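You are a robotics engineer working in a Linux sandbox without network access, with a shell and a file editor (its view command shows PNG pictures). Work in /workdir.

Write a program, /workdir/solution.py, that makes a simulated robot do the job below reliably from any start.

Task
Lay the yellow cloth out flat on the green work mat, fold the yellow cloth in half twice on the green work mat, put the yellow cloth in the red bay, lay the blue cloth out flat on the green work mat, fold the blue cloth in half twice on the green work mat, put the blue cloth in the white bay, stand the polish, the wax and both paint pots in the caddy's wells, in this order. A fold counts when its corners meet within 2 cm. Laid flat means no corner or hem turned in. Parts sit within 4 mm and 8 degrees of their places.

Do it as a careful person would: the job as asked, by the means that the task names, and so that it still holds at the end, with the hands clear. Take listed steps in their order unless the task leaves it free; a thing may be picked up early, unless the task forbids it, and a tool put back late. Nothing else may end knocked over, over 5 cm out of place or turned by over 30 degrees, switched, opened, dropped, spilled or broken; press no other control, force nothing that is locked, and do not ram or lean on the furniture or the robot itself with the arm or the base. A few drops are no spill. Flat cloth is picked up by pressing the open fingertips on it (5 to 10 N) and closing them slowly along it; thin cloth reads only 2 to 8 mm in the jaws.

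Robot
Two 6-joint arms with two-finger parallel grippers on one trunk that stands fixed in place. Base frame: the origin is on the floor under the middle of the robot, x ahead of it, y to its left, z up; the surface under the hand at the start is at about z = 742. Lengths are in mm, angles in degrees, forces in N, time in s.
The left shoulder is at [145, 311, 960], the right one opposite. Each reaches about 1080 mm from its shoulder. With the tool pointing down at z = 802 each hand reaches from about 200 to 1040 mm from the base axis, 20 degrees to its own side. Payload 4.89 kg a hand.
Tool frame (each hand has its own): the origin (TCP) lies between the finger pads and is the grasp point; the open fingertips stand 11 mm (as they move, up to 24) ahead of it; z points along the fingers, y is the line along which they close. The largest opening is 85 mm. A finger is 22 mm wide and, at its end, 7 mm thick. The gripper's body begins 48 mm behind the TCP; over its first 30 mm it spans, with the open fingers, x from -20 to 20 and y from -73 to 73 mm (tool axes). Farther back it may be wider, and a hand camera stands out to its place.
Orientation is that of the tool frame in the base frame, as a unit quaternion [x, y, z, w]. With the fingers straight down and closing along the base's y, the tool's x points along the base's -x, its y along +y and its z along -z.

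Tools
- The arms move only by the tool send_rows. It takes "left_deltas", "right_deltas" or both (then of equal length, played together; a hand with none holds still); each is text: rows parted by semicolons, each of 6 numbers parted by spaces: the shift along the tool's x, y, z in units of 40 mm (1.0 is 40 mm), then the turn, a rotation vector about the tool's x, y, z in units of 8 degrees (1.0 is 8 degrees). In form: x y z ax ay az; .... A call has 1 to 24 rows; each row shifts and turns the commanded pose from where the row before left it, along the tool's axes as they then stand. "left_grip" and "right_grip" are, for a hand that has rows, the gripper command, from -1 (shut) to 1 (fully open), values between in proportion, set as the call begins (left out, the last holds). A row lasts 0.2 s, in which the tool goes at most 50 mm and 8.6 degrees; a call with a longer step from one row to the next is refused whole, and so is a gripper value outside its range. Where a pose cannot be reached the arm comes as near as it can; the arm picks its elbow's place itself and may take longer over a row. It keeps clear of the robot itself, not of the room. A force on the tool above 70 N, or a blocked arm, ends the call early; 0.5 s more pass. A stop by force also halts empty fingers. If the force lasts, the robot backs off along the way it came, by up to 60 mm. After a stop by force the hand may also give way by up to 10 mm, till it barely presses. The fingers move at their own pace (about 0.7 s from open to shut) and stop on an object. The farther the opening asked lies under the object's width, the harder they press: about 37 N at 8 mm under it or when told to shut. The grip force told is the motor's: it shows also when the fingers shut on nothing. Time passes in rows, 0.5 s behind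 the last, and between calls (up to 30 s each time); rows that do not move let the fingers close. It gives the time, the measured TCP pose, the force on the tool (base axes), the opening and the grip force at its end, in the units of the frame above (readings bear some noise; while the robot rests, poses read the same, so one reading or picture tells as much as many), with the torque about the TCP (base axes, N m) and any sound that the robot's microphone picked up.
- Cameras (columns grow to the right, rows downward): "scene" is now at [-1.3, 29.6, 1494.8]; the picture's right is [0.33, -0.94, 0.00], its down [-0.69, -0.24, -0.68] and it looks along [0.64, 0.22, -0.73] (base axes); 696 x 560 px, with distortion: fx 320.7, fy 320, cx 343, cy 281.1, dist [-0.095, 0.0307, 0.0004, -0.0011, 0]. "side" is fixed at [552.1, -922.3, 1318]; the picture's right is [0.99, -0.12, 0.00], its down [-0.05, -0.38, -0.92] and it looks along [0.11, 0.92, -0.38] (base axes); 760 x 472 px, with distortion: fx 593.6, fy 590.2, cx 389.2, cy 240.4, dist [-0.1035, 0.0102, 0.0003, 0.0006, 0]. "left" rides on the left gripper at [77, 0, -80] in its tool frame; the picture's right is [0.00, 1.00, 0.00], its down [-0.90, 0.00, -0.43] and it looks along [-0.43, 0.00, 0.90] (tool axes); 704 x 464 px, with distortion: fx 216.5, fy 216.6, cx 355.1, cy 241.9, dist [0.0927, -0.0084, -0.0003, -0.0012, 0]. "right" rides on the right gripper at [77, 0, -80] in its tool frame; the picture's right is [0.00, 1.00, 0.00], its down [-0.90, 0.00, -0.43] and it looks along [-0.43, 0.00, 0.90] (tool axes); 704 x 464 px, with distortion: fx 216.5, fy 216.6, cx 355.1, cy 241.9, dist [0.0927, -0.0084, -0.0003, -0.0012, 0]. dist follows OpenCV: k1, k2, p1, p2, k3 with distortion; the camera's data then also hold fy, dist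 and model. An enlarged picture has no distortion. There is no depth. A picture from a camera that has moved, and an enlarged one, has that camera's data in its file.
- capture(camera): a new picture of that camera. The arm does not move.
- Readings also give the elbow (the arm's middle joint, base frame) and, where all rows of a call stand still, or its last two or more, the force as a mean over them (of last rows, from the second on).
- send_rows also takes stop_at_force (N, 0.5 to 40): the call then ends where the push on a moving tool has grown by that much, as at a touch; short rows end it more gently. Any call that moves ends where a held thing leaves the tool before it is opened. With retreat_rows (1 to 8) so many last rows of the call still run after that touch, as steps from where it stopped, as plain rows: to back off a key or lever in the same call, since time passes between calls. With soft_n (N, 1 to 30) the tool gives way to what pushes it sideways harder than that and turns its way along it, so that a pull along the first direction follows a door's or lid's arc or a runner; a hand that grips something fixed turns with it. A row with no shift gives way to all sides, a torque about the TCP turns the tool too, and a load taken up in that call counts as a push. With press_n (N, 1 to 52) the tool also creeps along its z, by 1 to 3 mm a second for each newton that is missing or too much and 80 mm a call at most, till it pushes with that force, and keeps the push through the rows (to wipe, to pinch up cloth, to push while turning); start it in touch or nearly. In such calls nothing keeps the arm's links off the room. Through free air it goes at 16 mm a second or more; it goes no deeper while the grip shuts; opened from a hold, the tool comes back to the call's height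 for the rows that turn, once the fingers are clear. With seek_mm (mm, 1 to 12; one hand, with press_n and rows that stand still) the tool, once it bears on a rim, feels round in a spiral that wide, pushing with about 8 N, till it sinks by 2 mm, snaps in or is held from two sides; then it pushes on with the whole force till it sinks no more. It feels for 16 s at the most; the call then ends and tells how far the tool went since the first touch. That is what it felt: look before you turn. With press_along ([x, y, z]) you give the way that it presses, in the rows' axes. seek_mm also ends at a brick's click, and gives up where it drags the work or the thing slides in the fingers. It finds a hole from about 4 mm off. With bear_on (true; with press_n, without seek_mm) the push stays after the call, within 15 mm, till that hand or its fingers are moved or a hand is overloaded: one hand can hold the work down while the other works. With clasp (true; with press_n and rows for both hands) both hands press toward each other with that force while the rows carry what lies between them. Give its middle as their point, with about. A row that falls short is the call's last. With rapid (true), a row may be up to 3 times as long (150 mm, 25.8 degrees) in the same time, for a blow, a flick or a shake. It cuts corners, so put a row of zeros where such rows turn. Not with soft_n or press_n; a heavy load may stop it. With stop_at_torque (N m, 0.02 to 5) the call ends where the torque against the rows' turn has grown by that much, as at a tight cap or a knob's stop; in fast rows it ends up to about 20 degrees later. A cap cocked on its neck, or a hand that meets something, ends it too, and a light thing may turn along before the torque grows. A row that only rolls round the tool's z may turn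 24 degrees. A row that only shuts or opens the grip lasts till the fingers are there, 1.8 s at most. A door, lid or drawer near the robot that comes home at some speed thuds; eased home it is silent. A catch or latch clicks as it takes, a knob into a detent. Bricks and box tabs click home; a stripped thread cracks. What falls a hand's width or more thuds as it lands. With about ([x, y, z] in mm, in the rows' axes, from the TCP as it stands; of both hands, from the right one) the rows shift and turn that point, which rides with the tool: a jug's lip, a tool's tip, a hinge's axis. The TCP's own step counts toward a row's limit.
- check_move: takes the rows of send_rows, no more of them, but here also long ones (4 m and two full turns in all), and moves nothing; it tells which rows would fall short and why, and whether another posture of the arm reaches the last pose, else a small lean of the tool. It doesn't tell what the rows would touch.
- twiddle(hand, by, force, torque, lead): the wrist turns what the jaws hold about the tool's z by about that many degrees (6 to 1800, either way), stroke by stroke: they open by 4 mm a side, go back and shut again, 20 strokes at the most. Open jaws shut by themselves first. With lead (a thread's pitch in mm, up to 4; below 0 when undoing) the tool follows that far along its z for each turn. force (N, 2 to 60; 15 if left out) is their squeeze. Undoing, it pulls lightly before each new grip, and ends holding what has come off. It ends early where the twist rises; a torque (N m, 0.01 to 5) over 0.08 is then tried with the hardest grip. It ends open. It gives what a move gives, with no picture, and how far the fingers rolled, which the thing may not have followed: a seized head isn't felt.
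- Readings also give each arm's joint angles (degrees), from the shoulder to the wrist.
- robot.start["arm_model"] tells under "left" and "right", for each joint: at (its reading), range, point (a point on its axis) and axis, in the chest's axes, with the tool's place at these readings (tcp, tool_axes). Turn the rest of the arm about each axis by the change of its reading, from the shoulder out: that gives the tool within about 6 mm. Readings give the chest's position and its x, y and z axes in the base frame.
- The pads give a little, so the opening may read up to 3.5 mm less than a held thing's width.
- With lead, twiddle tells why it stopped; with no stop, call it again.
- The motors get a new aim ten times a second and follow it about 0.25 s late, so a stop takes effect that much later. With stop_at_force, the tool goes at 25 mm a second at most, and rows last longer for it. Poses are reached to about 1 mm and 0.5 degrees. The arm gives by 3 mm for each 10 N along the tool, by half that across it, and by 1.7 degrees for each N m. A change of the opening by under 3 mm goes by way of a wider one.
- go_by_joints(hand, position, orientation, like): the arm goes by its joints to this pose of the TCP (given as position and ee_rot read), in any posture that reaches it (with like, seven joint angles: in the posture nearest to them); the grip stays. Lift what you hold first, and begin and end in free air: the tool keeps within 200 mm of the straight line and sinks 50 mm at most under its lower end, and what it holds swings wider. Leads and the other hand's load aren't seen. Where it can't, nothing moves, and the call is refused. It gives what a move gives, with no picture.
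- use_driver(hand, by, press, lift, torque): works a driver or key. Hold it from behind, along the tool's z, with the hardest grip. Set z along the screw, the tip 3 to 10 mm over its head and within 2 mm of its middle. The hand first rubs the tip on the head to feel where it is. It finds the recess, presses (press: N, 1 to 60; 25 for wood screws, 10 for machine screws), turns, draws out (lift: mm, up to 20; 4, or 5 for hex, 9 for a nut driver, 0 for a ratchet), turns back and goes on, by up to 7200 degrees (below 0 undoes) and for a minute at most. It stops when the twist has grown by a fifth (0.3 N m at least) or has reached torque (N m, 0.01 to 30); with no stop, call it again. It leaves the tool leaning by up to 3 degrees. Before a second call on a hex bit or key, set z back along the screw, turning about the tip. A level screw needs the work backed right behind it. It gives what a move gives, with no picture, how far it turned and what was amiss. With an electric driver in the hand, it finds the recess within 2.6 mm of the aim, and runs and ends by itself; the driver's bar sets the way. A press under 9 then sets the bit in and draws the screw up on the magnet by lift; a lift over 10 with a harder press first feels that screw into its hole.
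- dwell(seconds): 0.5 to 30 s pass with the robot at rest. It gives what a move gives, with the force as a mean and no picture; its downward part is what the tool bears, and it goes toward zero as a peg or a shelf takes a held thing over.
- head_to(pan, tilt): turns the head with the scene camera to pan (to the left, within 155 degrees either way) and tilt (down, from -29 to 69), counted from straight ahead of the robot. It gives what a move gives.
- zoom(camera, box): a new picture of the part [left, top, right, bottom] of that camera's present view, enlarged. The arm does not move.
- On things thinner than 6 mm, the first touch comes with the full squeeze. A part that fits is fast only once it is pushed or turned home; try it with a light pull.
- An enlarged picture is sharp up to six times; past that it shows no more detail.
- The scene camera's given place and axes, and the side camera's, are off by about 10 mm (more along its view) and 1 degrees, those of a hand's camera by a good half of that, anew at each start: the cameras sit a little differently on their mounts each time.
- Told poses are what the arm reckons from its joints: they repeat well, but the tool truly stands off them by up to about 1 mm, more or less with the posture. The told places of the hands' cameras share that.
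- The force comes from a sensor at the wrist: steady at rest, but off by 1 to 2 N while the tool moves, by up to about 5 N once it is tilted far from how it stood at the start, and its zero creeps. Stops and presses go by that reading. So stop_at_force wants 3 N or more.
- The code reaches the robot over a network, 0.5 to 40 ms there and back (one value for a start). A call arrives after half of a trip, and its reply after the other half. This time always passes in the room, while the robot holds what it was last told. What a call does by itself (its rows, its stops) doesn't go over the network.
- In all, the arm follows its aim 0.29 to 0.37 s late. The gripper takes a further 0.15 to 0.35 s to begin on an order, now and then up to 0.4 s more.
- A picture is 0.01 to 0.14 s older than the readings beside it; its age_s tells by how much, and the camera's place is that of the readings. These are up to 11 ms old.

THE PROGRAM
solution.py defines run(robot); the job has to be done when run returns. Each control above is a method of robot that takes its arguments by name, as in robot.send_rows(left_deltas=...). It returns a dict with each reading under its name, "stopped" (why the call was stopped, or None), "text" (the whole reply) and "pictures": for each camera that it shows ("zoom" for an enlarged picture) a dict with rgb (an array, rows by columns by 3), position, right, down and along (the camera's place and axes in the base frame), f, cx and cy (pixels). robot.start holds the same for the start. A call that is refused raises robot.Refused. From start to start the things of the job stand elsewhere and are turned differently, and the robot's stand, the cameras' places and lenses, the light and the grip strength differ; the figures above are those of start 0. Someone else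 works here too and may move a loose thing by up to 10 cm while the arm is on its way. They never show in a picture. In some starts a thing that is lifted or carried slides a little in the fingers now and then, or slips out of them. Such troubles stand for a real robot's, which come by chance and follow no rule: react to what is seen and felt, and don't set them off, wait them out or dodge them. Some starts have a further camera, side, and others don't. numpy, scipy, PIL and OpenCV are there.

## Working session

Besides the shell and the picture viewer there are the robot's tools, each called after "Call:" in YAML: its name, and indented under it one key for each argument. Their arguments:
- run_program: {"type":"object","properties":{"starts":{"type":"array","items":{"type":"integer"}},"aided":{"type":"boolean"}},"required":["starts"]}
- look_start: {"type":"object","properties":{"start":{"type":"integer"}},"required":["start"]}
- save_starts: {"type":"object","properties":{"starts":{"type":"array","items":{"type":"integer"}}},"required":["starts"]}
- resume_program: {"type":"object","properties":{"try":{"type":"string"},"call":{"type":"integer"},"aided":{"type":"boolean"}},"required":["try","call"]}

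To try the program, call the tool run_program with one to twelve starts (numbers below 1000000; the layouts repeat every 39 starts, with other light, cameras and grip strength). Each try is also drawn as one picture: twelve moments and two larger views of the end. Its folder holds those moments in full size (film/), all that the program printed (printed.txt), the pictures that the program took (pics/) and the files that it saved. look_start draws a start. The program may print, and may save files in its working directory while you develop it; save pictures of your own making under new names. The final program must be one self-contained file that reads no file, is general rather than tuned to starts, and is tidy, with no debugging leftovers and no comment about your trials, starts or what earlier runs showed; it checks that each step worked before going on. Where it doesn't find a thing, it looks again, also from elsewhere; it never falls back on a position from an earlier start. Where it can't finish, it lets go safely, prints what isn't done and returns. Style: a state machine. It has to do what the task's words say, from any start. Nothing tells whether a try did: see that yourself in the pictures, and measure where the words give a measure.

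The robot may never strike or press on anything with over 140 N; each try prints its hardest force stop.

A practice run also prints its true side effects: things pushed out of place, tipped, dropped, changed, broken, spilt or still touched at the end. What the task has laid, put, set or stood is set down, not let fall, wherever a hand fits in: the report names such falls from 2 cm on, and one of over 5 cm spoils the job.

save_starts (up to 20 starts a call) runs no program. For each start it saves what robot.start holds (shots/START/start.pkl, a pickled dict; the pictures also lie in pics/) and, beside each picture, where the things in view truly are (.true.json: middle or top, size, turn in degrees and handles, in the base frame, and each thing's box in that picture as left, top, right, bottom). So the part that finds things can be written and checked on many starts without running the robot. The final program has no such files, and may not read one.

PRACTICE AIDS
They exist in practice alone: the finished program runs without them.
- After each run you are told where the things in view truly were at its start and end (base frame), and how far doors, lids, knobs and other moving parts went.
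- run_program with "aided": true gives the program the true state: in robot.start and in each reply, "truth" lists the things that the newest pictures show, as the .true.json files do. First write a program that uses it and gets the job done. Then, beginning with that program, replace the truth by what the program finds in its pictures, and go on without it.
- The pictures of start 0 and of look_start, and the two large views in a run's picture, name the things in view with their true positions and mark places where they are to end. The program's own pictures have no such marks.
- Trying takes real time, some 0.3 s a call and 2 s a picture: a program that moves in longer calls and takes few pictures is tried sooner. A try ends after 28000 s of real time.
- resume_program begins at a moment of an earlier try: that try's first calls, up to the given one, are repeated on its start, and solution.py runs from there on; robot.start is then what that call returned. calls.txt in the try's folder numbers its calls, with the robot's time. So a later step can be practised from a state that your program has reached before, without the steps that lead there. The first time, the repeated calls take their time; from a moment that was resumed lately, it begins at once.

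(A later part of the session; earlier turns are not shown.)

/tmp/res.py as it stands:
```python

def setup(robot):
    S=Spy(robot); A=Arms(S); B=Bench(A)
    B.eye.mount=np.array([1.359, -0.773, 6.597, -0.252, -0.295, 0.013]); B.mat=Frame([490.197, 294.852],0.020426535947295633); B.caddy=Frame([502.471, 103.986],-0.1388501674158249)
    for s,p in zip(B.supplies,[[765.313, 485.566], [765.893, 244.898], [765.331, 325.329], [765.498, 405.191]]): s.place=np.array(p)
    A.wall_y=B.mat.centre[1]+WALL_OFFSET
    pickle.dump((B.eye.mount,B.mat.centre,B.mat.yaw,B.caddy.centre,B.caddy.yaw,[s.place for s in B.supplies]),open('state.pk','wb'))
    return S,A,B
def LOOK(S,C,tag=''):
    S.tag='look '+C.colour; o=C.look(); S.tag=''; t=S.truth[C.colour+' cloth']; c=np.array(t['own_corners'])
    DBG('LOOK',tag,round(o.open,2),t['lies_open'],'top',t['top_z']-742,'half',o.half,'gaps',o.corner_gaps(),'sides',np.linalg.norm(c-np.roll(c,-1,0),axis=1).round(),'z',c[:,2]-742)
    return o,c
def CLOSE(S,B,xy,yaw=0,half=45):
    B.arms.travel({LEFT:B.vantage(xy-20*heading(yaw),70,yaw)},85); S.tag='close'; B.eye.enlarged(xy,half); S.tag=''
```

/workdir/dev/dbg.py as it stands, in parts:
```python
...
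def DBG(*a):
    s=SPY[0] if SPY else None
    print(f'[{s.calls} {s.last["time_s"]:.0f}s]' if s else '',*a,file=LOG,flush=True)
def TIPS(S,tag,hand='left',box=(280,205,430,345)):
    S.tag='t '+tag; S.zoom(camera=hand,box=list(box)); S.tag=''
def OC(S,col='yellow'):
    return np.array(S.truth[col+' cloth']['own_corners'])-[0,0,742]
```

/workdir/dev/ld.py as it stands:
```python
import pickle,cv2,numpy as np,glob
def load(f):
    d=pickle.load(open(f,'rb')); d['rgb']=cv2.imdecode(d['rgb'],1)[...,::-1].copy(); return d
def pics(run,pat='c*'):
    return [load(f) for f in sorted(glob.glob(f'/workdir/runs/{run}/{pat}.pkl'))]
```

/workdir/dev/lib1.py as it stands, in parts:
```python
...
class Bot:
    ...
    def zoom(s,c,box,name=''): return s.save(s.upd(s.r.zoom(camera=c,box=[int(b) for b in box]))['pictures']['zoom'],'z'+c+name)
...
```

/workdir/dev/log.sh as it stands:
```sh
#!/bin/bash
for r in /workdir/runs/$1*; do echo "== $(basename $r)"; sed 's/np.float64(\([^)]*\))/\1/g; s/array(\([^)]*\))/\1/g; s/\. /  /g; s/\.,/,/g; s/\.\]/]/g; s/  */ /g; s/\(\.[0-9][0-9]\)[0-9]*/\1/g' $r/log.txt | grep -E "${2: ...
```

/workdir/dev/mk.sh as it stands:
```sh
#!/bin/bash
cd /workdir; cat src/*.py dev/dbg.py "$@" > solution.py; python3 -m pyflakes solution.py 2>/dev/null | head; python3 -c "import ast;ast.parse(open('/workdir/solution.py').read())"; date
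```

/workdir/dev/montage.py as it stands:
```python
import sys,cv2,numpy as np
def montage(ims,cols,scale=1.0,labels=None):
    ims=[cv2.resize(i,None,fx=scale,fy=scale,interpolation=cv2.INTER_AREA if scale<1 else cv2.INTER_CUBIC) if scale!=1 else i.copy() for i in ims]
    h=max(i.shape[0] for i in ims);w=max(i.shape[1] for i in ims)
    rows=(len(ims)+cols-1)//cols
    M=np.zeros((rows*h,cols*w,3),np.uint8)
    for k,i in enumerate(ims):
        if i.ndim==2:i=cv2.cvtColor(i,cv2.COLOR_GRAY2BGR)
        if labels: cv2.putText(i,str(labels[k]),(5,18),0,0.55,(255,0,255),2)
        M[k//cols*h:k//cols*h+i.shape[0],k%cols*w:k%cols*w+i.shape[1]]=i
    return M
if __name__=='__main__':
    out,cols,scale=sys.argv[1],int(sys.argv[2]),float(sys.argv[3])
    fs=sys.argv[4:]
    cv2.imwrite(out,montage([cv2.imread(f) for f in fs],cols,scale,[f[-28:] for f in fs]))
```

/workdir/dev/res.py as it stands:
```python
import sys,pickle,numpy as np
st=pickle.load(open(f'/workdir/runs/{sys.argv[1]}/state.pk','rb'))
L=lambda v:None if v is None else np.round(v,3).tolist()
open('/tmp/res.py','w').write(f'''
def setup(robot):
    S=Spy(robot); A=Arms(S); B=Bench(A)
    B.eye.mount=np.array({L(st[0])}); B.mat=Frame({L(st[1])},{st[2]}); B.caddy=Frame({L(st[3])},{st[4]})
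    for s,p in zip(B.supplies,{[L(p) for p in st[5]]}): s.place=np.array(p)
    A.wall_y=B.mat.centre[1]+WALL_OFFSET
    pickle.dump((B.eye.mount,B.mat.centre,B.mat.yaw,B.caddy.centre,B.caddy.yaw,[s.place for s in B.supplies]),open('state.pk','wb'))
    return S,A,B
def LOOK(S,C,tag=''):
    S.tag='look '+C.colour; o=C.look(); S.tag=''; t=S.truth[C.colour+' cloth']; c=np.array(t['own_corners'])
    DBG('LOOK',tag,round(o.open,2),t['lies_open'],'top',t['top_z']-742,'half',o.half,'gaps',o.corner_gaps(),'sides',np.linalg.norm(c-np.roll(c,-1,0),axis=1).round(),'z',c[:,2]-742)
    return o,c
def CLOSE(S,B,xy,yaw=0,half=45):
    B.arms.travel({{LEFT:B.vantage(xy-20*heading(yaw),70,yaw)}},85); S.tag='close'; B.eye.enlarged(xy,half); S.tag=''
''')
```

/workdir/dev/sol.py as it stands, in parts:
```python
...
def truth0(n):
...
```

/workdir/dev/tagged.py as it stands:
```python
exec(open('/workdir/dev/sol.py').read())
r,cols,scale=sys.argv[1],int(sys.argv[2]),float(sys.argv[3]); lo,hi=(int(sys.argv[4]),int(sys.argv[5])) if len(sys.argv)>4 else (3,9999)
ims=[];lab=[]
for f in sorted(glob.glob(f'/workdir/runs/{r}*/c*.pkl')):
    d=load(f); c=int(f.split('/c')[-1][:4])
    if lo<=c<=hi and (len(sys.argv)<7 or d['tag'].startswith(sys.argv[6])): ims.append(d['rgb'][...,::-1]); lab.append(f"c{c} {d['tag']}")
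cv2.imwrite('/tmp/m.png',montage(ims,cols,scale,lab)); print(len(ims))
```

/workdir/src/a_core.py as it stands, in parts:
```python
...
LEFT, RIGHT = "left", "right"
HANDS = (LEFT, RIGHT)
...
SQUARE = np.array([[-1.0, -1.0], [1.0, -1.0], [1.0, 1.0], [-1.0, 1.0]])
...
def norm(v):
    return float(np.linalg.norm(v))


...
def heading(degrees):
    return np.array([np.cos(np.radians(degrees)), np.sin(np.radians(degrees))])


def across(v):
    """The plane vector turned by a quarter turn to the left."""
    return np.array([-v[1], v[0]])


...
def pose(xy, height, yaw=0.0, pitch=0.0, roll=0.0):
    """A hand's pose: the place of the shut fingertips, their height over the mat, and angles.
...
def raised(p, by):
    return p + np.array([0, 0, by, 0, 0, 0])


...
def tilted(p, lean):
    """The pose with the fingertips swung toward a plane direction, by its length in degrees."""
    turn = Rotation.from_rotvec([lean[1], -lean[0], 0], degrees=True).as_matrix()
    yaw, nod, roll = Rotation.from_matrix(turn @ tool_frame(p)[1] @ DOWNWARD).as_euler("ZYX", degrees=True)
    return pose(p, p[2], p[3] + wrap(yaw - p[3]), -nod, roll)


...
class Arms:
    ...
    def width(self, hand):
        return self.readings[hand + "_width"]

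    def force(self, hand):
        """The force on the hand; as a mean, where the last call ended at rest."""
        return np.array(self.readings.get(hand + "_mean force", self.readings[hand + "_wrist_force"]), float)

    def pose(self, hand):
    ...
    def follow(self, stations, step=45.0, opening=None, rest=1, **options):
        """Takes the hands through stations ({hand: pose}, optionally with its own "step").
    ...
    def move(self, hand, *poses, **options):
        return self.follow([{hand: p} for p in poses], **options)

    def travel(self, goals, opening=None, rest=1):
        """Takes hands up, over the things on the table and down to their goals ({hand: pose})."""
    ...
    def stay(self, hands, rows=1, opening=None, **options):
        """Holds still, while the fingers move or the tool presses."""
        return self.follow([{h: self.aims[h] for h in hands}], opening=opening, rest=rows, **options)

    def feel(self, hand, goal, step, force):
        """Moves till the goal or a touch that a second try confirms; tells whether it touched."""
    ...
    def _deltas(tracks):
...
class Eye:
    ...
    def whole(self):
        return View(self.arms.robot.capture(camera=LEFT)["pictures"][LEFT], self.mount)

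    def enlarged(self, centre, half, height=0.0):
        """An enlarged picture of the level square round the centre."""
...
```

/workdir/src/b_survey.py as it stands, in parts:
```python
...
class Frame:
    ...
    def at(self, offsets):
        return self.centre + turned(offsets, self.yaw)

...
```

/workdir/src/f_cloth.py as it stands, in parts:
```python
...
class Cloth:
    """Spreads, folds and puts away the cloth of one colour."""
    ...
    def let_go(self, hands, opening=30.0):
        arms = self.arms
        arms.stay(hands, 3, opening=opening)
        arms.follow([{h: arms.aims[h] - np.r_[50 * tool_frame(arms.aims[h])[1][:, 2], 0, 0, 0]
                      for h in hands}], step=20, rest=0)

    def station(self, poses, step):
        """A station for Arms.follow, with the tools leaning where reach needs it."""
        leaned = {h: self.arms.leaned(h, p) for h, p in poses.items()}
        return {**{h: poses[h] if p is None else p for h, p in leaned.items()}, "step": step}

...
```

Call:
resume_program:
  try: "028_start12"
  call: 127
  aided: true

```text
start 12: the program ran to its end; ended at 333 s after 64 calls; force stops 0; side effects: none; picture: runs/034_start12/film.png
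truly, at the start (base frame, mm): yellow cloth middle [425.0, 711.0, 754.0], its own corners [[379.0, 789.0, 741.0], [395.0, 702.0, 741.0], [444.0, 616.0, 741.0], [548.0, 722.0, 744.0]], 32% lying open; green work mat top [490.0, 295.0, 742.0], turned -90.0 degrees; red bay top [389.0, 103.0, 746.0], turned -90.0 degrees; blue cloth middle [694.0, 679.0, 755.0], its own corners [[597.0, 716.0, 749.0], [680.0, 655.0, 741.0], [820.0, 611.0, 741.0], [679.0, 782.0, 745.0]], 38% lying open; white bay top [617.0, 103.0, 746.0], turned -90.0 degrees; polish bottle middle [427.0, 443.0, 786.0], turned 62.0 degrees; wax tin middle [425.0, 355.0, 760.0], turned 136.0 degrees; paint pot middle [649.0, 417.0, 762.0], turned -49.0 degrees; paint pot middle [522.0, 295.0, 762.0], turned -166.0 degrees; polishing caddy middle [503.0, 103.0, 752.0], turned -90.0 degrees; instruction sheet middle [385.0, -150.0, 750.0], its own corners [[273.0, -87.0, 750.0], [288.0, -235.0, 750.0], [497.0, -213.0, 750.0], [482.0, -66.0, 750.0]], 100% lying open
truly, at the end (base frame, mm): yellow cloth middle [560.0, 363.0, 747.0], its own corners [[504.0, 243.0, 745.0], [534.0, 455.0, 743.0], [509.0, 477.0, 750.0], [491.0, 263.0, 743.0]], 44% lying open; green work mat top [490.0, 295.0, 742.0], turned -90.0 degrees; red bay top [389.0, 103.0, 746.0], turned -90.0 degrees; blue cloth middle [694.0, 679.0, 755.0], its own corners [[597.0, 716.0, 749.0], [680.0, 655.0, 741.0], [820.0, 611.0, 741.0], [679.0, 782.0, 745.0]], 38% lying open; white bay top [617.0, 103.0, 746.0], turned -90.0 degrees; polish bottle middle [765.0, 485.0, 784.0], turned 62.0 degrees; wax tin middle [766.0, 245.0, 758.0], turned 136.0 degrees; paint pot middle [766.0, 405.0, 760.0], turned -49.0 degrees; paint pot middle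 [766.0, 325.0, 760.0], turned -166.0 degrees; instruction sheet middle [385.0, -150.0, 750.0], its own corners [[273.0, -87.0, 750.0], [288.0, -235.0, 750.0], [497.0, -213.0, 750.0], [482.0, -66.0, 750.0]], 100% lying open; polishing caddy middle [503.0, 103.0, 752.0], turned -90.0 degrees
truly, parts that move: parts scale tare button slides from 0 (shut) to 2 (open) mm: -0 at the start, -0 to -0 on the way, -0 at the end
```

```bash
cd /workdir && dev/log.sh 034; rm -f /tmp/m.png; python3 dev/tagged.py 034 3 0.5
```

```text
== 034_start12
[3 239s] LOOK 0.53 0.5 top 12.0 half [ 66.2 131.9] gaps [7.6 6.5 4 4.7] sides [233 36 248 13] z [1 1 6 2]
[11 255s] wide left -20.0 40 3 2 str 496.71 z 1.60 [4.4, 4.1, 3.19] W 4.1
[13 257s] lifted 2.0
[25 280s] wide right 20.0 40 3 3 str 809.15 z 1.37 [5.1, 5.2, 5.45] W 3.1
[27 281s] lifted 2.7
[38 297s] wide right 0.0 40 3 4 str 793.17 z 1.60 [7.6, 7.8, 7.39] W 1.7
[40 298s] lifted 1.7
[56 323s] wide right 0.0 40 8 3 str 740.48 z 1.60 [5.0, 5.9, 5.4, 5.67, 5.47, 5.48, 5.55, 5.57] W 4.4
[58 325s] lifted 2.0
[64 333s] LOOK 0.47 0.44 top 19.0 half [ 67.4 125.5] gaps [14.3 12.3 16.4 16.2] sides [214 34 215 24] z [3 1 8 1]
6
```

View /tmp/m.png

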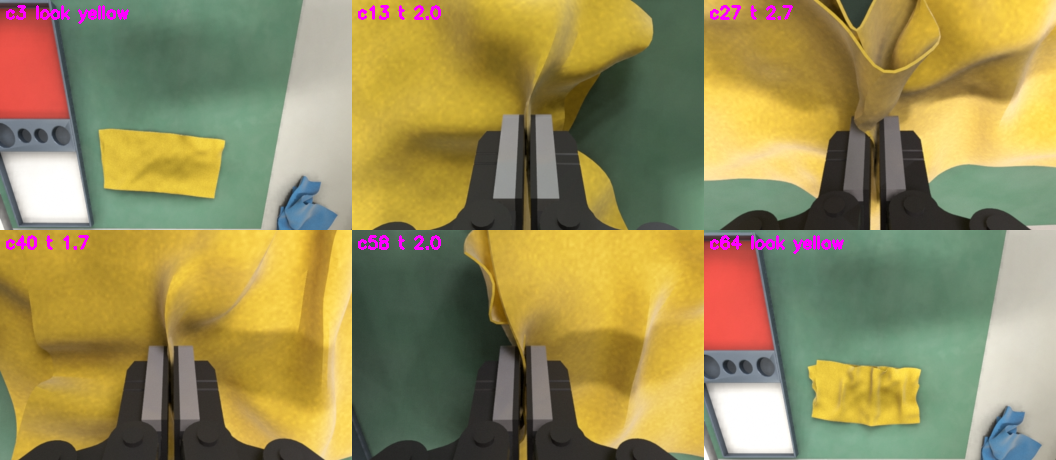

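```bash
cd /workdir && dev/log.sh 032; cat > dev/e18.py <<'EOF'
ret=lambda w:np.interp(w,[25,40,60,85],[0,1.4,4.8,13])
def wide2(S,A,g,op,n,push):
    A.travel({h:raised(p,55) for h,p in g.items()},op,rest=0); A.follow([{h:raised(p,14) for h,p in g.items()}],rest=0)
    for h,p in g.items(): A.feel(h,raised(p,-15),2,3)
    A.follow([{h:raised(A.aims[h],-push[h]) for h in g}],rest=0); last=op
    TIPS(S,'down',RIGHT); DBG('down',OC(S).ravel())
    for w in np.linspace(op,0,n+1)[1:]:
        A.follow([{h:raised(A.aims[h],ret(last)-ret(w)) for h in g}],opening=w,rest=1); last=w
        DBG(w,*[(A.force(h),A.width(h)) for h in g]); TIPS(S,'w',RIGHT); DBG('     ',OC(S).ravel())
def run(robot):
    S,A,B=setup(robot); C=Cloth(B,'yellow')
    o,c=LOOK(S,C); f=heading(o.frame.yaw+90); s=-across(f); yaw=o.frame.yaw
    cs=o.frame.at(SQUARE*o.half); cs=np.array([o.rim[np.linalg.norm(o.rim-p,axis=1).argmin()] for p in cs]); DBG(cs.ravel())
    near=lambda p:o.rim[(np.abs((o.rim-p)@f)*5+np.abs((o.rim-p)@s)).argmin()]
    N=near((cs[0]+cs[3])/2); O=near((cs[1]+cs[2])/2); DBG(N,O,yaw)
    g={RIGHT:pose(N+18*s,0,yaw,20),LEFT:pose(O-22*s,0,yaw,-20)}
    DBG(S.check_move(**A._deltas({h:[A.aims[h],raised(g[h],115),g[h]] for h in HANDS}))['text'])
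    wide2(S,A,g,45,3,{RIGHT:4.5,LEFT:2})
    def st(way): return [C.station({h:tilted(pose(g[h][:2]-x*f,hh,g[h][3],g[h][4]),tr*30*f) for h in g},16) for x,hh,tr in way]
    back=60
    A.follow(st(((0,140,0),(-back,140,0))),rest=3); S.tag='up'; B.eye.whole(); TIPS(S,'up',RIGHT); DBG('up',OC(S).ravel(),*[(A.width(h),A.force(h)) for h in g])
    A.follow(st([(x-back,hh,tr) for x,hh,tr in ((15,110,0),(50,85,0.4),(100,48,1),(135,22,1),(150,14,1))]),rest=1); DBG('over',*[(A.width(h),A.force(h),A.pose(h)) for h in g]); TIPS(S,'over',RIGHT); DBG(OC(S).ravel())
    C.let_go(list(g))
    o,c=LOOK(S,C,'fold2'); DBG(OC(S).ravel())
    CLOSE(S,B,c[1,:2],-45,60); CLOSE(S,B,o.frame.centre-60*s-60*f,0,60)
EOF
dev/mk.sh /tmp/res.py dev/e18.py
```

```text
== 032_start12
[3 239s] LOOK 0.53 0.5 top 12.0 half [ 66.1 131.9] gaps [7.7 6.4 4.5 4.8] sides [233 36 248 13] z [1 1 6 2]
[14 259s] 60 7N 0.55 [4.2, 3.9, 3.9, 5.25] 4.8
[19 264s] [474 262 4 529 464 1 502 496 1 474 281 2]
[28 278s] 45 15N 3.67 [8.7, 7.6, 7.8] 4.1
[33 283s] [468 279 3 529 465 1 503 497 1 471 287 3]
[36 288s] LOOK 0.49 0.46 top 18.0 half [ 68.2 130.2] gaps [26.8 17.9 8.4 10.6] sides [196 41 212 9] z [3 1 1 3]
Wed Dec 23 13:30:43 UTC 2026
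```

Call:
resume_program:
  try: "028_start12"
  call: 127
  aided: true

```text
start 12: the program ran to its end; ended at 280 s after 31 calls; force stops 0; side effects: none; picture: runs/035_start12/film.png
truly, at the start (base frame, mm): yellow cloth middle [425.0, 711.0, 754.0], its own corners [[379.0, 789.0, 741.0], [395.0, 702.0, 741.0], [444.0, 616.0, 741.0], [548.0, 722.0, 744.0]], 32% lying open; green work mat top [490.0, 295.0, 742.0], turned -90.0 degrees; red bay top [389.0, 103.0, 746.0], turned -90.0 degrees; blue cloth middle [694.0, 679.0, 755.0], its own corners [[597.0, 716.0, 749.0], [680.0, 655.0, 741.0], [820.0, 611.0, 741.0], [679.0, 782.0, 745.0]], 38% lying open; white bay top [617.0, 103.0, 746.0], turned -90.0 degrees; polish bottle middle [427.0, 443.0, 786.0], turned 62.0 degrees; wax tin middle [425.0, 355.0, 760.0], turned 136.0 degrees; paint pot middle [649.0, 417.0, 762.0], turned -49.0 degrees; paint pot middle [522.0, 295.0, 762.0], turned -166.0 degrees; polishing caddy middle [503.0, 103.0, 752.0], turned -90.0 degrees; instruction sheet middle [385.0, -150.0, 750.0], its own corners [[273.0, -87.0, 750.0], [288.0, -235.0, 750.0], [497.0, -213.0, 750.0], [482.0, -66.0, 750.0]], 100% lying open
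truly, at the end (base frame, mm): yellow cloth middle [563.0, 320.0, 748.0], its own corners [[535.0, 405.0, 743.0], [549.0, 370.0, 746.0], [521.0, 391.0, 751.0], [507.0, 375.0, 743.0]], 27% lying open; green work mat top [490.0, 295.0, 742.0], turned -90.0 degrees; red bay top [389.0, 103.0, 746.0], turned -90.0 degrees; blue cloth middle [694.0, 679.0, 755.0], its own corners [[597.0, 716.0, 749.0], [680.0, 655.0, 741.0], [820.0, 611.0, 741.0], [679.0, 782.0, 745.0]], 38% lying open; white bay top [617.0, 103.0, 746.0], turned -90.0 degrees; polish bottle middle [765.0, 485.0, 784.0], turned 62.0 degrees; wax tin middle [766.0, 245.0, 758.0], turned 136.0 degrees; paint pot middle [766.0, 405.0, 760.0], turned -49.0 degrees; paint pot middle [766.0, 325.0, 760.0], turned -166.0 degrees; polishing caddy middle [503.0, 103.0, 752.0], turned -90.0 degrees; instruction sheet middle [385.0, -150.0, 750.0], its own corners [[273.0, -87.0, 750.0], [288.0, -235.0, 750.0], [497.0, -213.0, 750.0], [482.0, -66.0, 750.0]], 100% lying open
```

```bash
cd /workdir && dev/log.sh 035; rm -f /tmp/m.png; python3 dev/tagged.py 035 4 0.5
```

```text
== 035_start12
[3 239s] LOOK 0.53 0.5 top 12.0 half [ 66.2 131.8] gaps [7.9 6.4 4.4 4.9] sides [233 36 248 13] z [1 1 6 2]
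[3 239s] [492.8 237.1 614.2 228.3 638.1 481.8 512.8 494.3]
[3 239s] [498.2 366.4] [626.2 354.9] -5.07
[4 239s] every row is in reach
[12 250s] down [492 234 1 532 464 1 512 493 6 491 247 2]
[13 252s] 30.0 ([ 0.5, -2.5, 6.5], 29.2) ([0.2, 0.8, 5.2], 29.6)
[14 252s] [492 241 1 533 457 1 514 487 6 491 253 2]
[15 254s] 15.0 ([ 0 , -2.9, 7.6], 13.3) ([-0.3, 0.4, 4.9], 13.6)
[16 254s] [492 249 1 533 451 1 514 480 6 491 262 2]
[17 260s] 0.0 ([-0.1, -2.5, 7.2], 9.5) ([ 0.1, -0.1, 3.9], 5.1)
[18 260s] [495 251 1 536 447 1 516 475 8 494 264 2]
[21 264s] up [519 413 7 543 414 36 523 441 24 516 420 30] (9.5, [ 0.5, -1.1, -0.2]) (2.4, [-0.6, 0.5, -1.7])
[22 268s] over (9.2, [-0.3, -0.9, -1.7], [509.1, 274.7, 14 , -15.4, 17.3, 31.4]) (2.4, [-1.7, 1 , -0.5], [595.8, 267.7, 13.9, 5.3, -17.2, 31.6])
[23 268s] [535 405 1 549 370 4 521 390 10 507 375 1]
[27 275s] LOOK fold2 0.29 0.27 top 22.0 half [70.5 75.5] gaps [ 8.9 21.6 17.6 20 ] sides [38 35 23 41] z [1 4 9 1]
[27 275s] [535 405 1 549 370 4 521 391 9 507 375 1]
11
```

View /tmp/m.png

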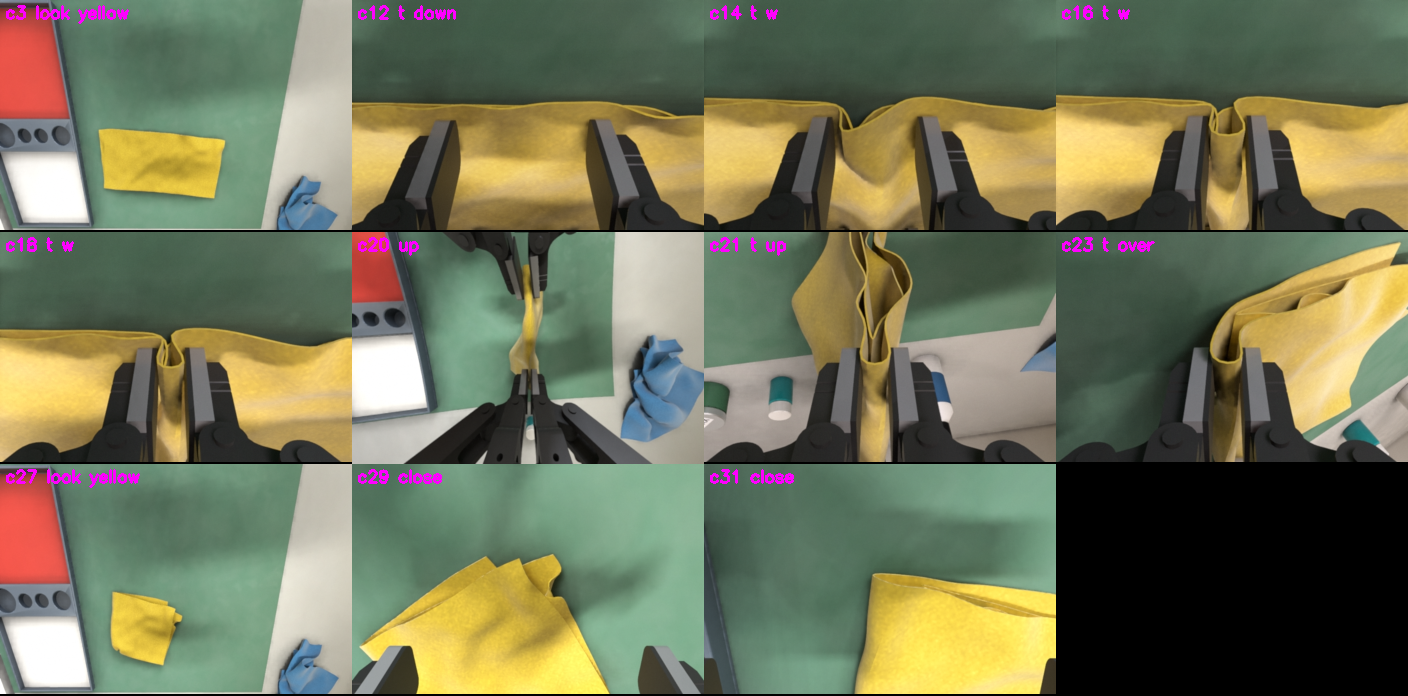

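```bash
cd /workdir && cat dev/sol.py; cat > /tmp/q.py <<'EOF'
exec(open('/workdir/dev/sol.py').read())
for r in sorted(glob.glob('/workdir/runs/0*')):
    last=None
    for f in sorted(glob.glob(r+'/c*zoom.pkl')):
        d=pickle.load(open(f,'rb'))
        for col in ('yellow','blue'):
            t=d.get('truth',{}).get(col+' cloth') if isinstance(d.get('truth'),dict) else None
            if t and t['lies_open']>0.88:
                c=np.array(t['own_corners']); s=np.linalg.norm(c-np.roll(c,-1,0),axis=1).round(); dg=np.linalg.norm(c[:2]-c[2:],axis=1).round()
                k=(tuple(s),tuple(dg))
                if last is None or np.abs(np.r_[s,dg]-last).max()>6: print(r[-11:],f[-13:-9],col,t['lies_open'],s,dg,c[:,2]-742); last=np.r_[s,dg]
EOF
python3 /tmp/q.py | awk '!(($2=="0003"||$2=="0002")&&n++>0)' | head -40; python3 - <<'EOF'
import json,glob
t=json.load(open(glob.glob('/workdir/shots/3/pics/*scene.true.json')[0]))
t=t if isinstance(t,list) else t.get('things',t)
for x in t:
    if 'cloth' in x['name']: print(x)
EOF
```

```text
import glob,sys
sys.path.insert(0,'/workdir/dev')
exec(''.join(open(f).read() for f in sorted(glob.glob('/workdir/src/*.py'))))
from ld import *
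from montage import montage
import os,pickle,json,time
np.set_printoptions(suppress=True, precision=1, linewidth=200)
def runs(p): return sorted([r for r in os.listdir('/workdir/runs') if r.startswith(p)],key=lambda r:(r[:3],int(r.split('start')[1].split('_')[0])))
def truth0(n):
    T={};pots=[]
    for f in glob.glob(f'/workdir/shots/{n%39}/pics/*.true.json'):
        J=json.load(open(f)); J=J if isinstance(J,list) else J.get('things',J)
        for t in J:
            T[t['name']]=t
            if t['name']=='paint pot' and t['centre'] not in [p['centre'] for p in pots]: pots.append(t)
    T['pots']=pots
    return T
def draw_outline(view,colour,centre,half=230,truth=None,scale=1.0,height=2.0):
    g=grid(centre,half,1/scale); im=view.sample(at_height(g,height))[...,::-1].copy()
    P=lambda q:(int(round((q[1]-g[0,0,1])*scale)),int(round((q[0]-g[0,0,0])*scale)))
    rim=cloth_rim(view,colour,centre,half+60,Frame(np.add(truth['green work mat']['top'][:2],CADDY_OFFSET)),height); o=None
    if rim is not None:
        o=Outline(rim)
        for v in o.vertices:
            cv2.line(im,P(v.place-3*v.inward),P(v.place-12*v.inward),(0,0,255),1)
            cv2.putText(im,f'{v.corner*9.9:.0f}',P(v.place-20*v.inward+[4,-5]),0,.4,(255,255,255),1)
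    if truth:
        for c in truth[colour+' cloth']['own_corners']: cv2.circle(im,P(c),4,(255,0,255),1)
    return im,o
013_start12 0110 yellow 0.94 [227. 233. 246. 246.] [359. 312.] [ 1. 10.  4.  1.]
/013_start3 0168 yellow 0.96 [228. 230. 248. 253.] [348. 328.] [ 1. 13.  1.  7.]
014_start12 0000 yellow 0.94 [227. 233. 246. 246.] [359. 312.] [ 1. 10.  4.  1.]
015_start12 0000 yellow 0.94 [227. 233. 246. 246.] [359. 312.] [ 1. 10.  4.  1.]
016_start12 0000 yellow 0.94 [227. 233. 246. 246.] [359. 312.] [ 1. 10.  4.  1.]
017_start12 0000 yellow 0.94 [227. 233. 246. 246.] [359. 312.] [ 1. 10.  4.  1.]
018_start12 0000 yellow 0.94 [227. 233. 246. 246.] [359. 312.] [ 1. 10.  4.  1.]
018_start12 0019 yellow 0.93 [232. 235. 222. 248.] [362. 297.] [ 1. 10.  7.  0.]
018_start12 0025 yellow 0.94 [232. 235. 247. 245.] [362. 315.] [1. 9. 7. 1.]
018_start12 0032 yellow 0.93 [218. 233. 242. 235.] [342. 313.] [ 0. 10.  7.  1.]
018_start12 0034 yellow 0.94 [230. 233. 242. 246.] [358. 313.] [ 1. 10.  7.  1.]
018_start12 0045 yellow 0.91 [234. 212. 254. 248.] [357. 310.] [ 1. 10.  6.  1.]
018_start12 0058 yellow 0.92 [233. 225. 246. 249.] [362. 309.] [ 1. 10.  7.  1.]
019_start12 0000 yellow 0.94 [227. 233. 246. 246.] [359. 312.] [ 1. 10.  4.  1.]
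020_start12 0000 yellow 0.94 [227. 233. 246. 246.] [359. 312.] [ 1. 10.  4.  1.]
021_start12 0000 yellow 0.94 [227. 233. 246. 246.] [359. 312.] [ 1. 10.  4.  1.]
021_start12 0086 yellow 0.91 [226. 218. 242. 238.] [354. 297.] [ 2. 12.  1.  1.]
022_start12 0000 yellow 0.94 [227. 233. 246. 246.] [359. 312.] [ 1. 10.  4.  1.]
023_start12 0000 yellow 0.94 [227. 233. 246. 246.] [359. 312.] [ 1. 10.  4.  1.]
024_start12 0000 yellow 0.94 [227. 233. 246. 246.] [359. 312.] [ 1. 10.  4.  1.]
024_start12 0006 yellow 0.9 [229. 226. 225. 239.] [344. 305.] [ 1. 10.  1.  1.]
024_start12 0013 yellow 0.9 [230. 235. 227. 242.] [355. 304.] [ 1. 10.  1.  1.]
024_start12 0026 yellow 0.9 [233. 234. 220. 245.] [353. 304.] [1. 9. 1. 1.]
025_start12 0000 yellow 0.94 [227. 233. 246. 246.] [359. 312.] [ 1. 10.  4.  1.]
026_start12 0000 yellow 0.94 [227. 233. 246. 246.] [359. 312.] [ 1. 10.  4.  1.]
026_start12 0008 yellow 0.94 [234. 242. 246. 246.] [359. 324.] [ 1. 15.  4.  1.]
026_start12 0010 yellow 0.94 [240. 249. 246. 246.] [359. 334.] [ 1. 12.  4.  1.]
027_start12 0000 yellow 0.94 [227. 233. 246. 246.] [359. 312.] [ 1. 10.  4.  1.]
027_start12 0016 yellow 0.93 [240. 219. 244. 233.] [342. 320.] [ 1. 14.  0.  0.]
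028_start12 0000 yellow 0.94 [227. 233. 246. 246.] [359. 312.] [ 1. 10.  4.  1.]
{'name': 'yellow cloth', 'centre': [577.0, 703.0, 756.0], 'corners': [[687.0, 662.0, 768.0], [671.0, 777.0, 742.0], [482.0, 742.0, 751.0], [514.0, 656.0, 757.0]], 'top_z': 790.0, 'own_corners': [[480.0, 740.0, 741.0], [544.0, 689.0, 741.0], [641.0, 622.0, 741.0], [671.0, 777.0, 742.0]], 'lies_open': 0.3, 'box': [222, 226, 272, 266]}
{'name': 'blue cloth', 'centre': [812.0, 651.0, 760.0], 'corners': [[870.0, 726.0, 761.0], [738.0, 684.0, 742.0], [711.0, 647.0, 751.0], [880.0, 610.0, 743.0]], 'top_z': 810.0, 'own_corners': [[738.0, 684.0, 742.0], [803.0, 614.0, 740.0], [829.0, 606.0, 799.0], [817.0, 724.0, 741.0]], 'lies_open': 0.25, 'box': [269, 194, 304, 231]}
```

```bash
cd /workdir && rm -f /tmp/m.png; HALF=210 python3 dev/looks.py 013 8 0.45
```

```text
30
```

View /tmp/m.png

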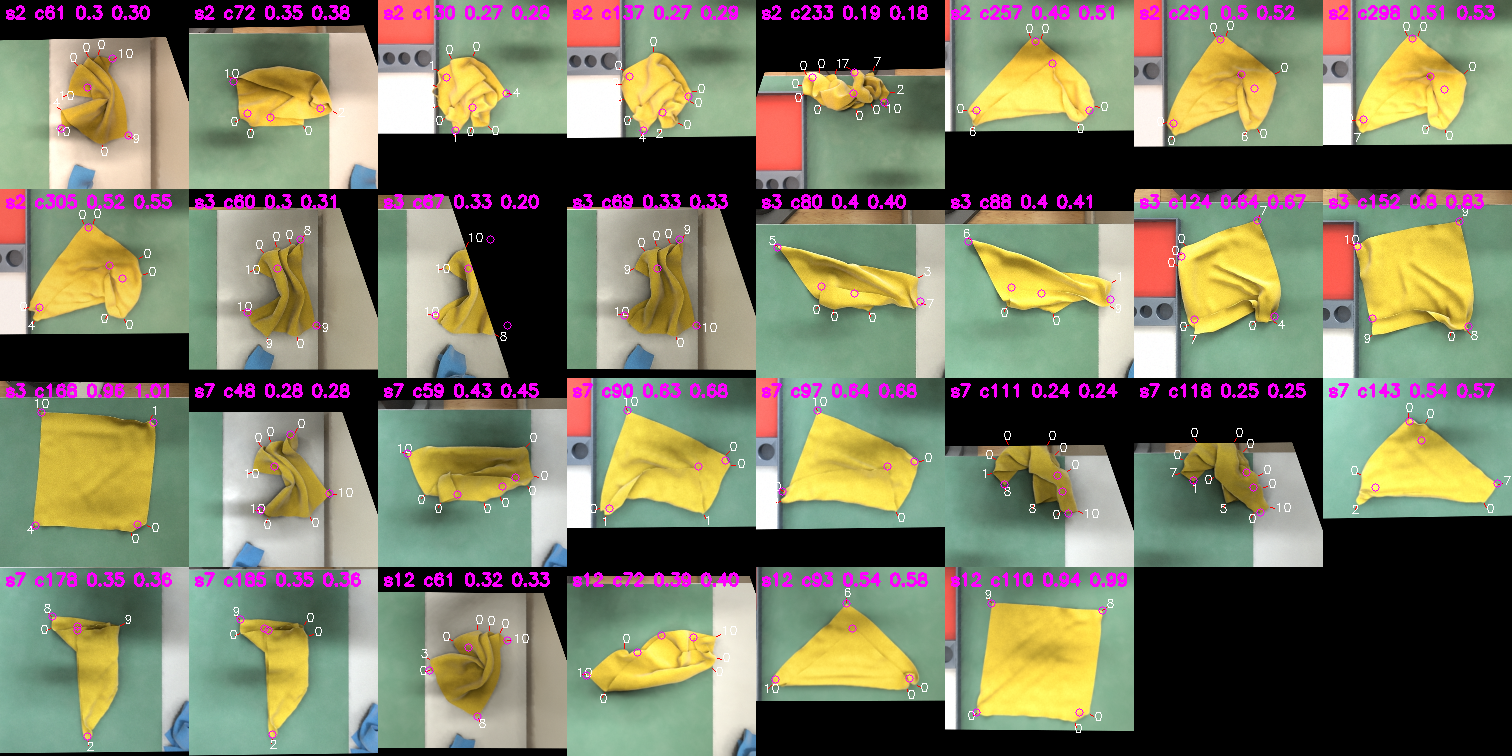

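```bash
cd /workdir && cat > dev/e19.py <<'EOF'
def run(robot):
    S,A,B=setup(robot); C=Cloth(B,'yellow')
    o,c=LOOK(S,C); rim=o.rim
    e=rim[(rim[:,1]<rim[:,1].min()+22)&(np.abs(rim[:,0]-555)<40)]; k=np.polyfit(e[:,0],e[:,1],1); yaw=np.degrees(np.arctan(k[0])); E=np.array([552,np.polyval(k,552)]); f=heading(yaw+90); DBG(E,yaw)
    roll=35; hc=22*np.sin(np.radians(roll))+0.8
    g=lambda d,h=0:pose(E+(d+12.3)*f,hc+h,yaw,0,roll)
    A.travel({LEFT:pose(E+[-75,50],30,-10,35),RIGHT:g(-12,30)},30)
    def V(tag): S.tag=tag; B.eye.enlarged(E+25*f,75,10); TIPS(S,tag,RIGHT); DBG(tag,OC(S).ravel(),A.width(RIGHT),A.force(RIGHT))
    A.move(RIGHT,g(-12),step=10); V('before')
    A.move(RIGHT,g(8),step=4); V('in')
    A.stay([RIGHT],1,opening=0); V('shut')
    A.move(RIGHT,g(8,35),step=10); V('lift')
    A.travel({LEFT:pose(E+[-60,230],150,-40,35)})
    A.move(RIGHT,pose(E+30*f,160,yaw,0,15),step=14,rest=3); TIPS(S,'hang',RIGHT); B.eye.whole(); DBG(OC(S).ravel(),A.width(RIGHT))
EOF
dev/mk.sh /tmp/res.py dev/e19.py
```

```text
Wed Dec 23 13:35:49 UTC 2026
```

Call:
resume_program:
  try: "035_start12"
  call: 158
  aided: true

```text
start 12: the program ran to its end; ended at 299 s after 20 calls; force stops 0; side effects: pk yellow cloth is still touched; picture: runs/036_start12/film.png
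truly, at the start (base frame, mm): yellow cloth middle [425.0, 711.0, 754.0], its own corners [[379.0, 789.0, 741.0], [395.0, 702.0, 741.0], [444.0, 616.0, 741.0], [548.0, 722.0, 744.0]], 32% lying open; green work mat top [490.0, 295.0, 742.0], turned -90.0 degrees; red bay top [389.0, 103.0, 746.0], turned -90.0 degrees; blue cloth middle [694.0, 679.0, 755.0], its own corners [[597.0, 716.0, 749.0], [680.0, 655.0, 741.0], [820.0, 611.0, 741.0], [679.0, 782.0, 745.0]], 38% lying open; white bay top [617.0, 103.0, 746.0], turned -90.0 degrees; polish bottle middle [427.0, 443.0, 786.0], turned 62.0 degrees; wax tin middle [425.0, 355.0, 760.0], turned 136.0 degrees; paint pot middle [649.0, 417.0, 762.0], turned -49.0 degrees; paint pot middle [522.0, 295.0, 762.0], turned -166.0 degrees; polishing caddy middle [503.0, 103.0, 752.0], turned -90.0 degrees; instruction sheet middle [385.0, -150.0, 750.0], its own corners [[273.0, -87.0, 750.0], [288.0, -235.0, 750.0], [497.0, -213.0, 750.0], [482.0, -66.0, 750.0]], 100% lying open
truly, at the end (base frame, mm): yellow cloth middle [564.0, 281.0, 830.0], its own corners [[556.0, 297.0, 743.0], [571.0, 282.0, 763.0], [514.0, 316.0, 793.0], [505.0, 266.0, 780.0]], 11% lying open; green work mat top [490.0, 295.0, 742.0], turned -90.0 degrees; red bay top [389.0, 103.0, 746.0], turned -90.0 degrees; blue cloth middle [694.0, 679.0, 755.0], its own corners [[597.0, 716.0, 749.0], [680.0, 655.0, 741.0], [820.0, 611.0, 741.0], [679.0, 782.0, 745.0]], 38% lying open; white bay top [617.0, 103.0, 746.0], turned -90.0 degrees; polish bottle middle [765.0, 485.0, 784.0], turned 62.0 degrees; wax tin middle [766.0, 245.0, 758.0], turned 136.0 degrees; paint pot middle [766.0, 405.0, 760.0], turned -49.0 degrees; paint pot middle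 [766.0, 325.0, 760.0], turned -166.0 degrees; polishing caddy middle [503.0, 103.0, 752.0], turned -90.0 degrees
```

```bash
cd /workdir && tail -2 runs/035_start12/calls.txt | cut -c1-150; dev/log.sh 036; rm -f /tmp/m.png; python3 dev/tagged.py 036 4 0.5
```

```text
157 279.9 s send_rows
158 279.9 s zoom
== 036_start12
[3 283s] LOOK 0.29 0.27 top 22.0 half [70.5 75.5] gaps [ 9.2 21.6 17.2 20 ] sides [38 35 23 41] z [1 4 9 1]
[3 283s] [552 251.6] -9.56
[7 288s] before [535 405 1 549 370 4 521 391 9 507 375 1] 30.3 [-0.3 -0.6 -1.3]
[10 290s] in [535 405 1 549 370 5 521 391 9 507 375 1] 30.3 [-0.7 -0.4 -1.5]
[13 291s] shut [535 405 1 548 369 3 520 388 11 507 375 1] 8.8 [-1 -0.6 -1.7]
[16 293s] lift [536 398 1 548 362 3 519 379 8 508 368 1] 8.8 [-0.6 -0.3 -2.1]
[20 298s] [556 297 1 571 282 21 514 316 51 505 266 38] 8.8
11
```

View /tmp/m.png

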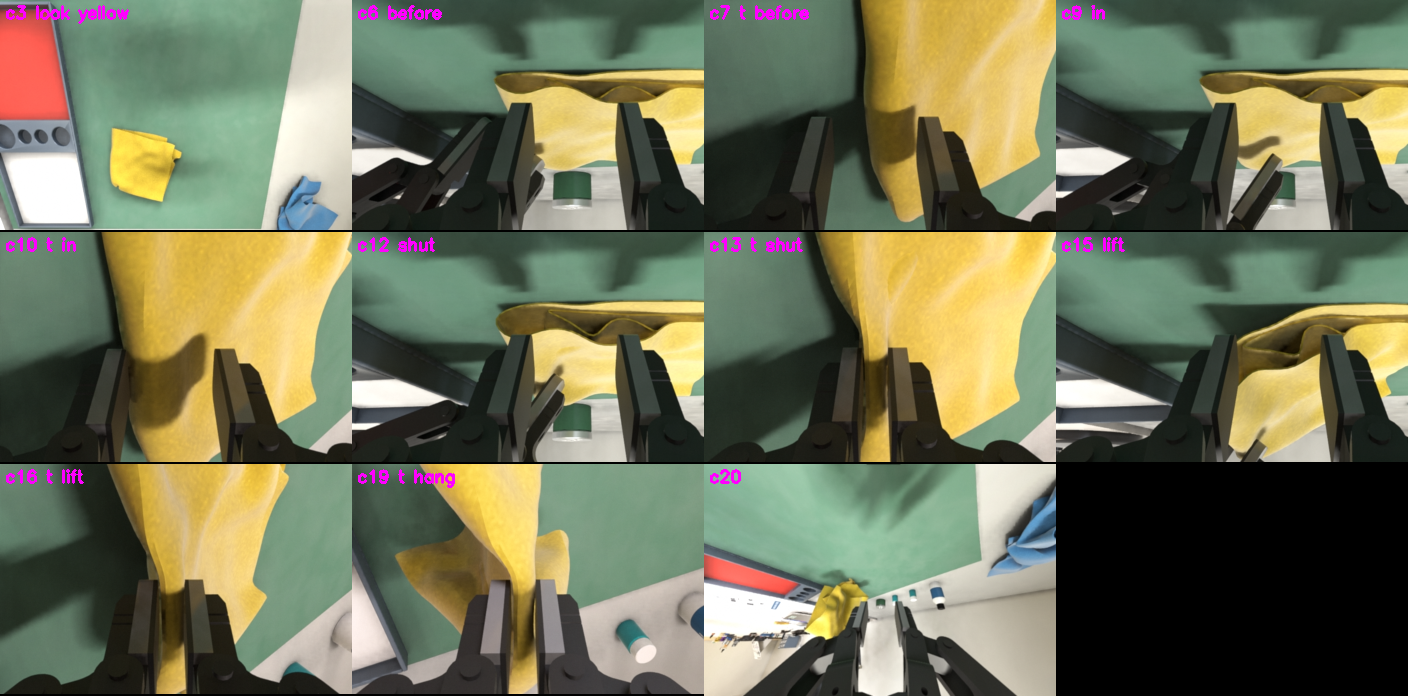

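```bash
cd /workdir && cat dev/e10.py; dev/log.sh 026; cat > /tmp/q.py <<'EOF'
exec(open('/workdir/dev/sol.py').read())
import collections
D=collections.defaultdict(list)
for n in range(39):
    T=truth0(n); D[tuple(T['green work mat']['top'][:2])].append(n)
for k in sorted(D): print(k,D[k])
EOF
python3 /tmp/q.py
```

```text
def run(robot):
    S,A,B=setup(robot); C=Cloth(B,'yellow')
    def hem(i,j,t,d=6):
        c=OC(S)[:,:2]; c[1]=c[0]+c[2]-c[3]; a=unit(c[j]-c[i]); n=across(a); n*=np.sign(n@(c.mean(0)-c[i]))
        return c[i]+t*a+d*n,wrap(bearing(n),180)
    T=[(2,3,21,30,0),(2,3,90,30,0.5),(2,3,150,40,0),(2,3,215,30,0.5),(2,1,60,30,0),(2,1,120,30,0.5),(2,3,21,30,0.5),(2,3,55,40,0.5),(2,3,120,30,1.0)]
    for i,j,t,op,dz in T:
        xy,yaw=hem(i,j,t); p=pose(xy,0,yaw)
        try:
            A.move(LEFT,raised(p,20),raised(p,4),opening=op,rest=0); A.move(LEFT,raised(p,-4),step=2,stop_at_force=3,rest=0); z=A.pose(LEFT)[2]
            if dz: A.move(LEFT,raised(A.aims[LEFT],-dz),rest=0)
            A.stay([LEFT],1,opening=0); DBG(i,j,t,op,dz,'z',z.round(1),A.pose(LEFT)[2].round(1),'w',A.width(LEFT),A.force(LEFT)[2],A.readings['left_wrist_force'][2])
            A.move(LEFT,raised(p,5),rest=0); TIPS(S,str(A.width(LEFT)))
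        except Setback as e: DBG('stop')
        A.move(LEFT,raised(p,20),opening=op,step=5,rest=0)
== 026_start12
[6 216s] [611.2 436.8 4.3 -50.5 0.1 -0.2] [-1.2 0.5 -0.8]
[7 218s] -25 [636 227 1 647 460 15 409 505 4 392 260 1]
[9 219s] -15 [636 227 1 655 466 12 409 505 4 392 260 1]
[11 221s] -5 [636 227 1 660 469 3 409 505 4 392 260 1]
[12 222s] 15 [636 227 1 652 464 15 409 505 4 392 260 1]
[15 225s] [636 227 1 652 464 15 409 505 4 392 260 1]
[18 230s] pat [641.8 461.5 1.4 -50.4 0.2 -0.1] [636 227 1 660 469 1 409 505 4 392 260 1]
[20 231s] [636 227 1 657 467 10 409 505 4 392 260 1]
[28 247s] shut [1.2, 0.9] ('l', 2.0, 2.73) ('r', 0.7, 2.47)
[35 256s] shut [0.9] ('r', 2.0, 4.19)
[36 262s] over (2.0, [-0.2, 1 , -1.1], [627.3, 463.2, 21.5, -98.1, -0.6, -45.1]) (2.0, [-0.2, 0.6, -1.1], [612 , 241.2, 21 , 82.1, 12.6, 30.1])
[36 262s] [620 222 1 647 466 11 625 469 19 600 240 15]
[42 270s] LOOK fold1 0.56 0.53 top 12.0 half [ 71.7 130.7] gaps [14.1 14.6 8.8 4.8] sides [249 17 245 25] z [1 3 8 2]
[42 270s] [620 221 1 649 468 3 664 474 8 643 230 2]
(490.0, 95.0) [7, 16, 23, 24, 25]
(490.0, 195.0) [17, 27, 28]
(490.0, 295.0) [8, 12, 14, 18, 26, 29, 30, 32]
(540.0, 145.0) [1, 2, 6, 15, 35, 36, 38]
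(540.0, 195.0) [4, 31]
(540.0, 245.0) [5, 34]
(590.0, 195.0) [10, 11, 13, 19, 20]
(640.0, 45.0) [9]
(640.0, 195.0) [22]
(640.0, 245.0) [3, 33]
(690.0, 195.0) [0, 21]
(740.0, 145.0) [37]
```

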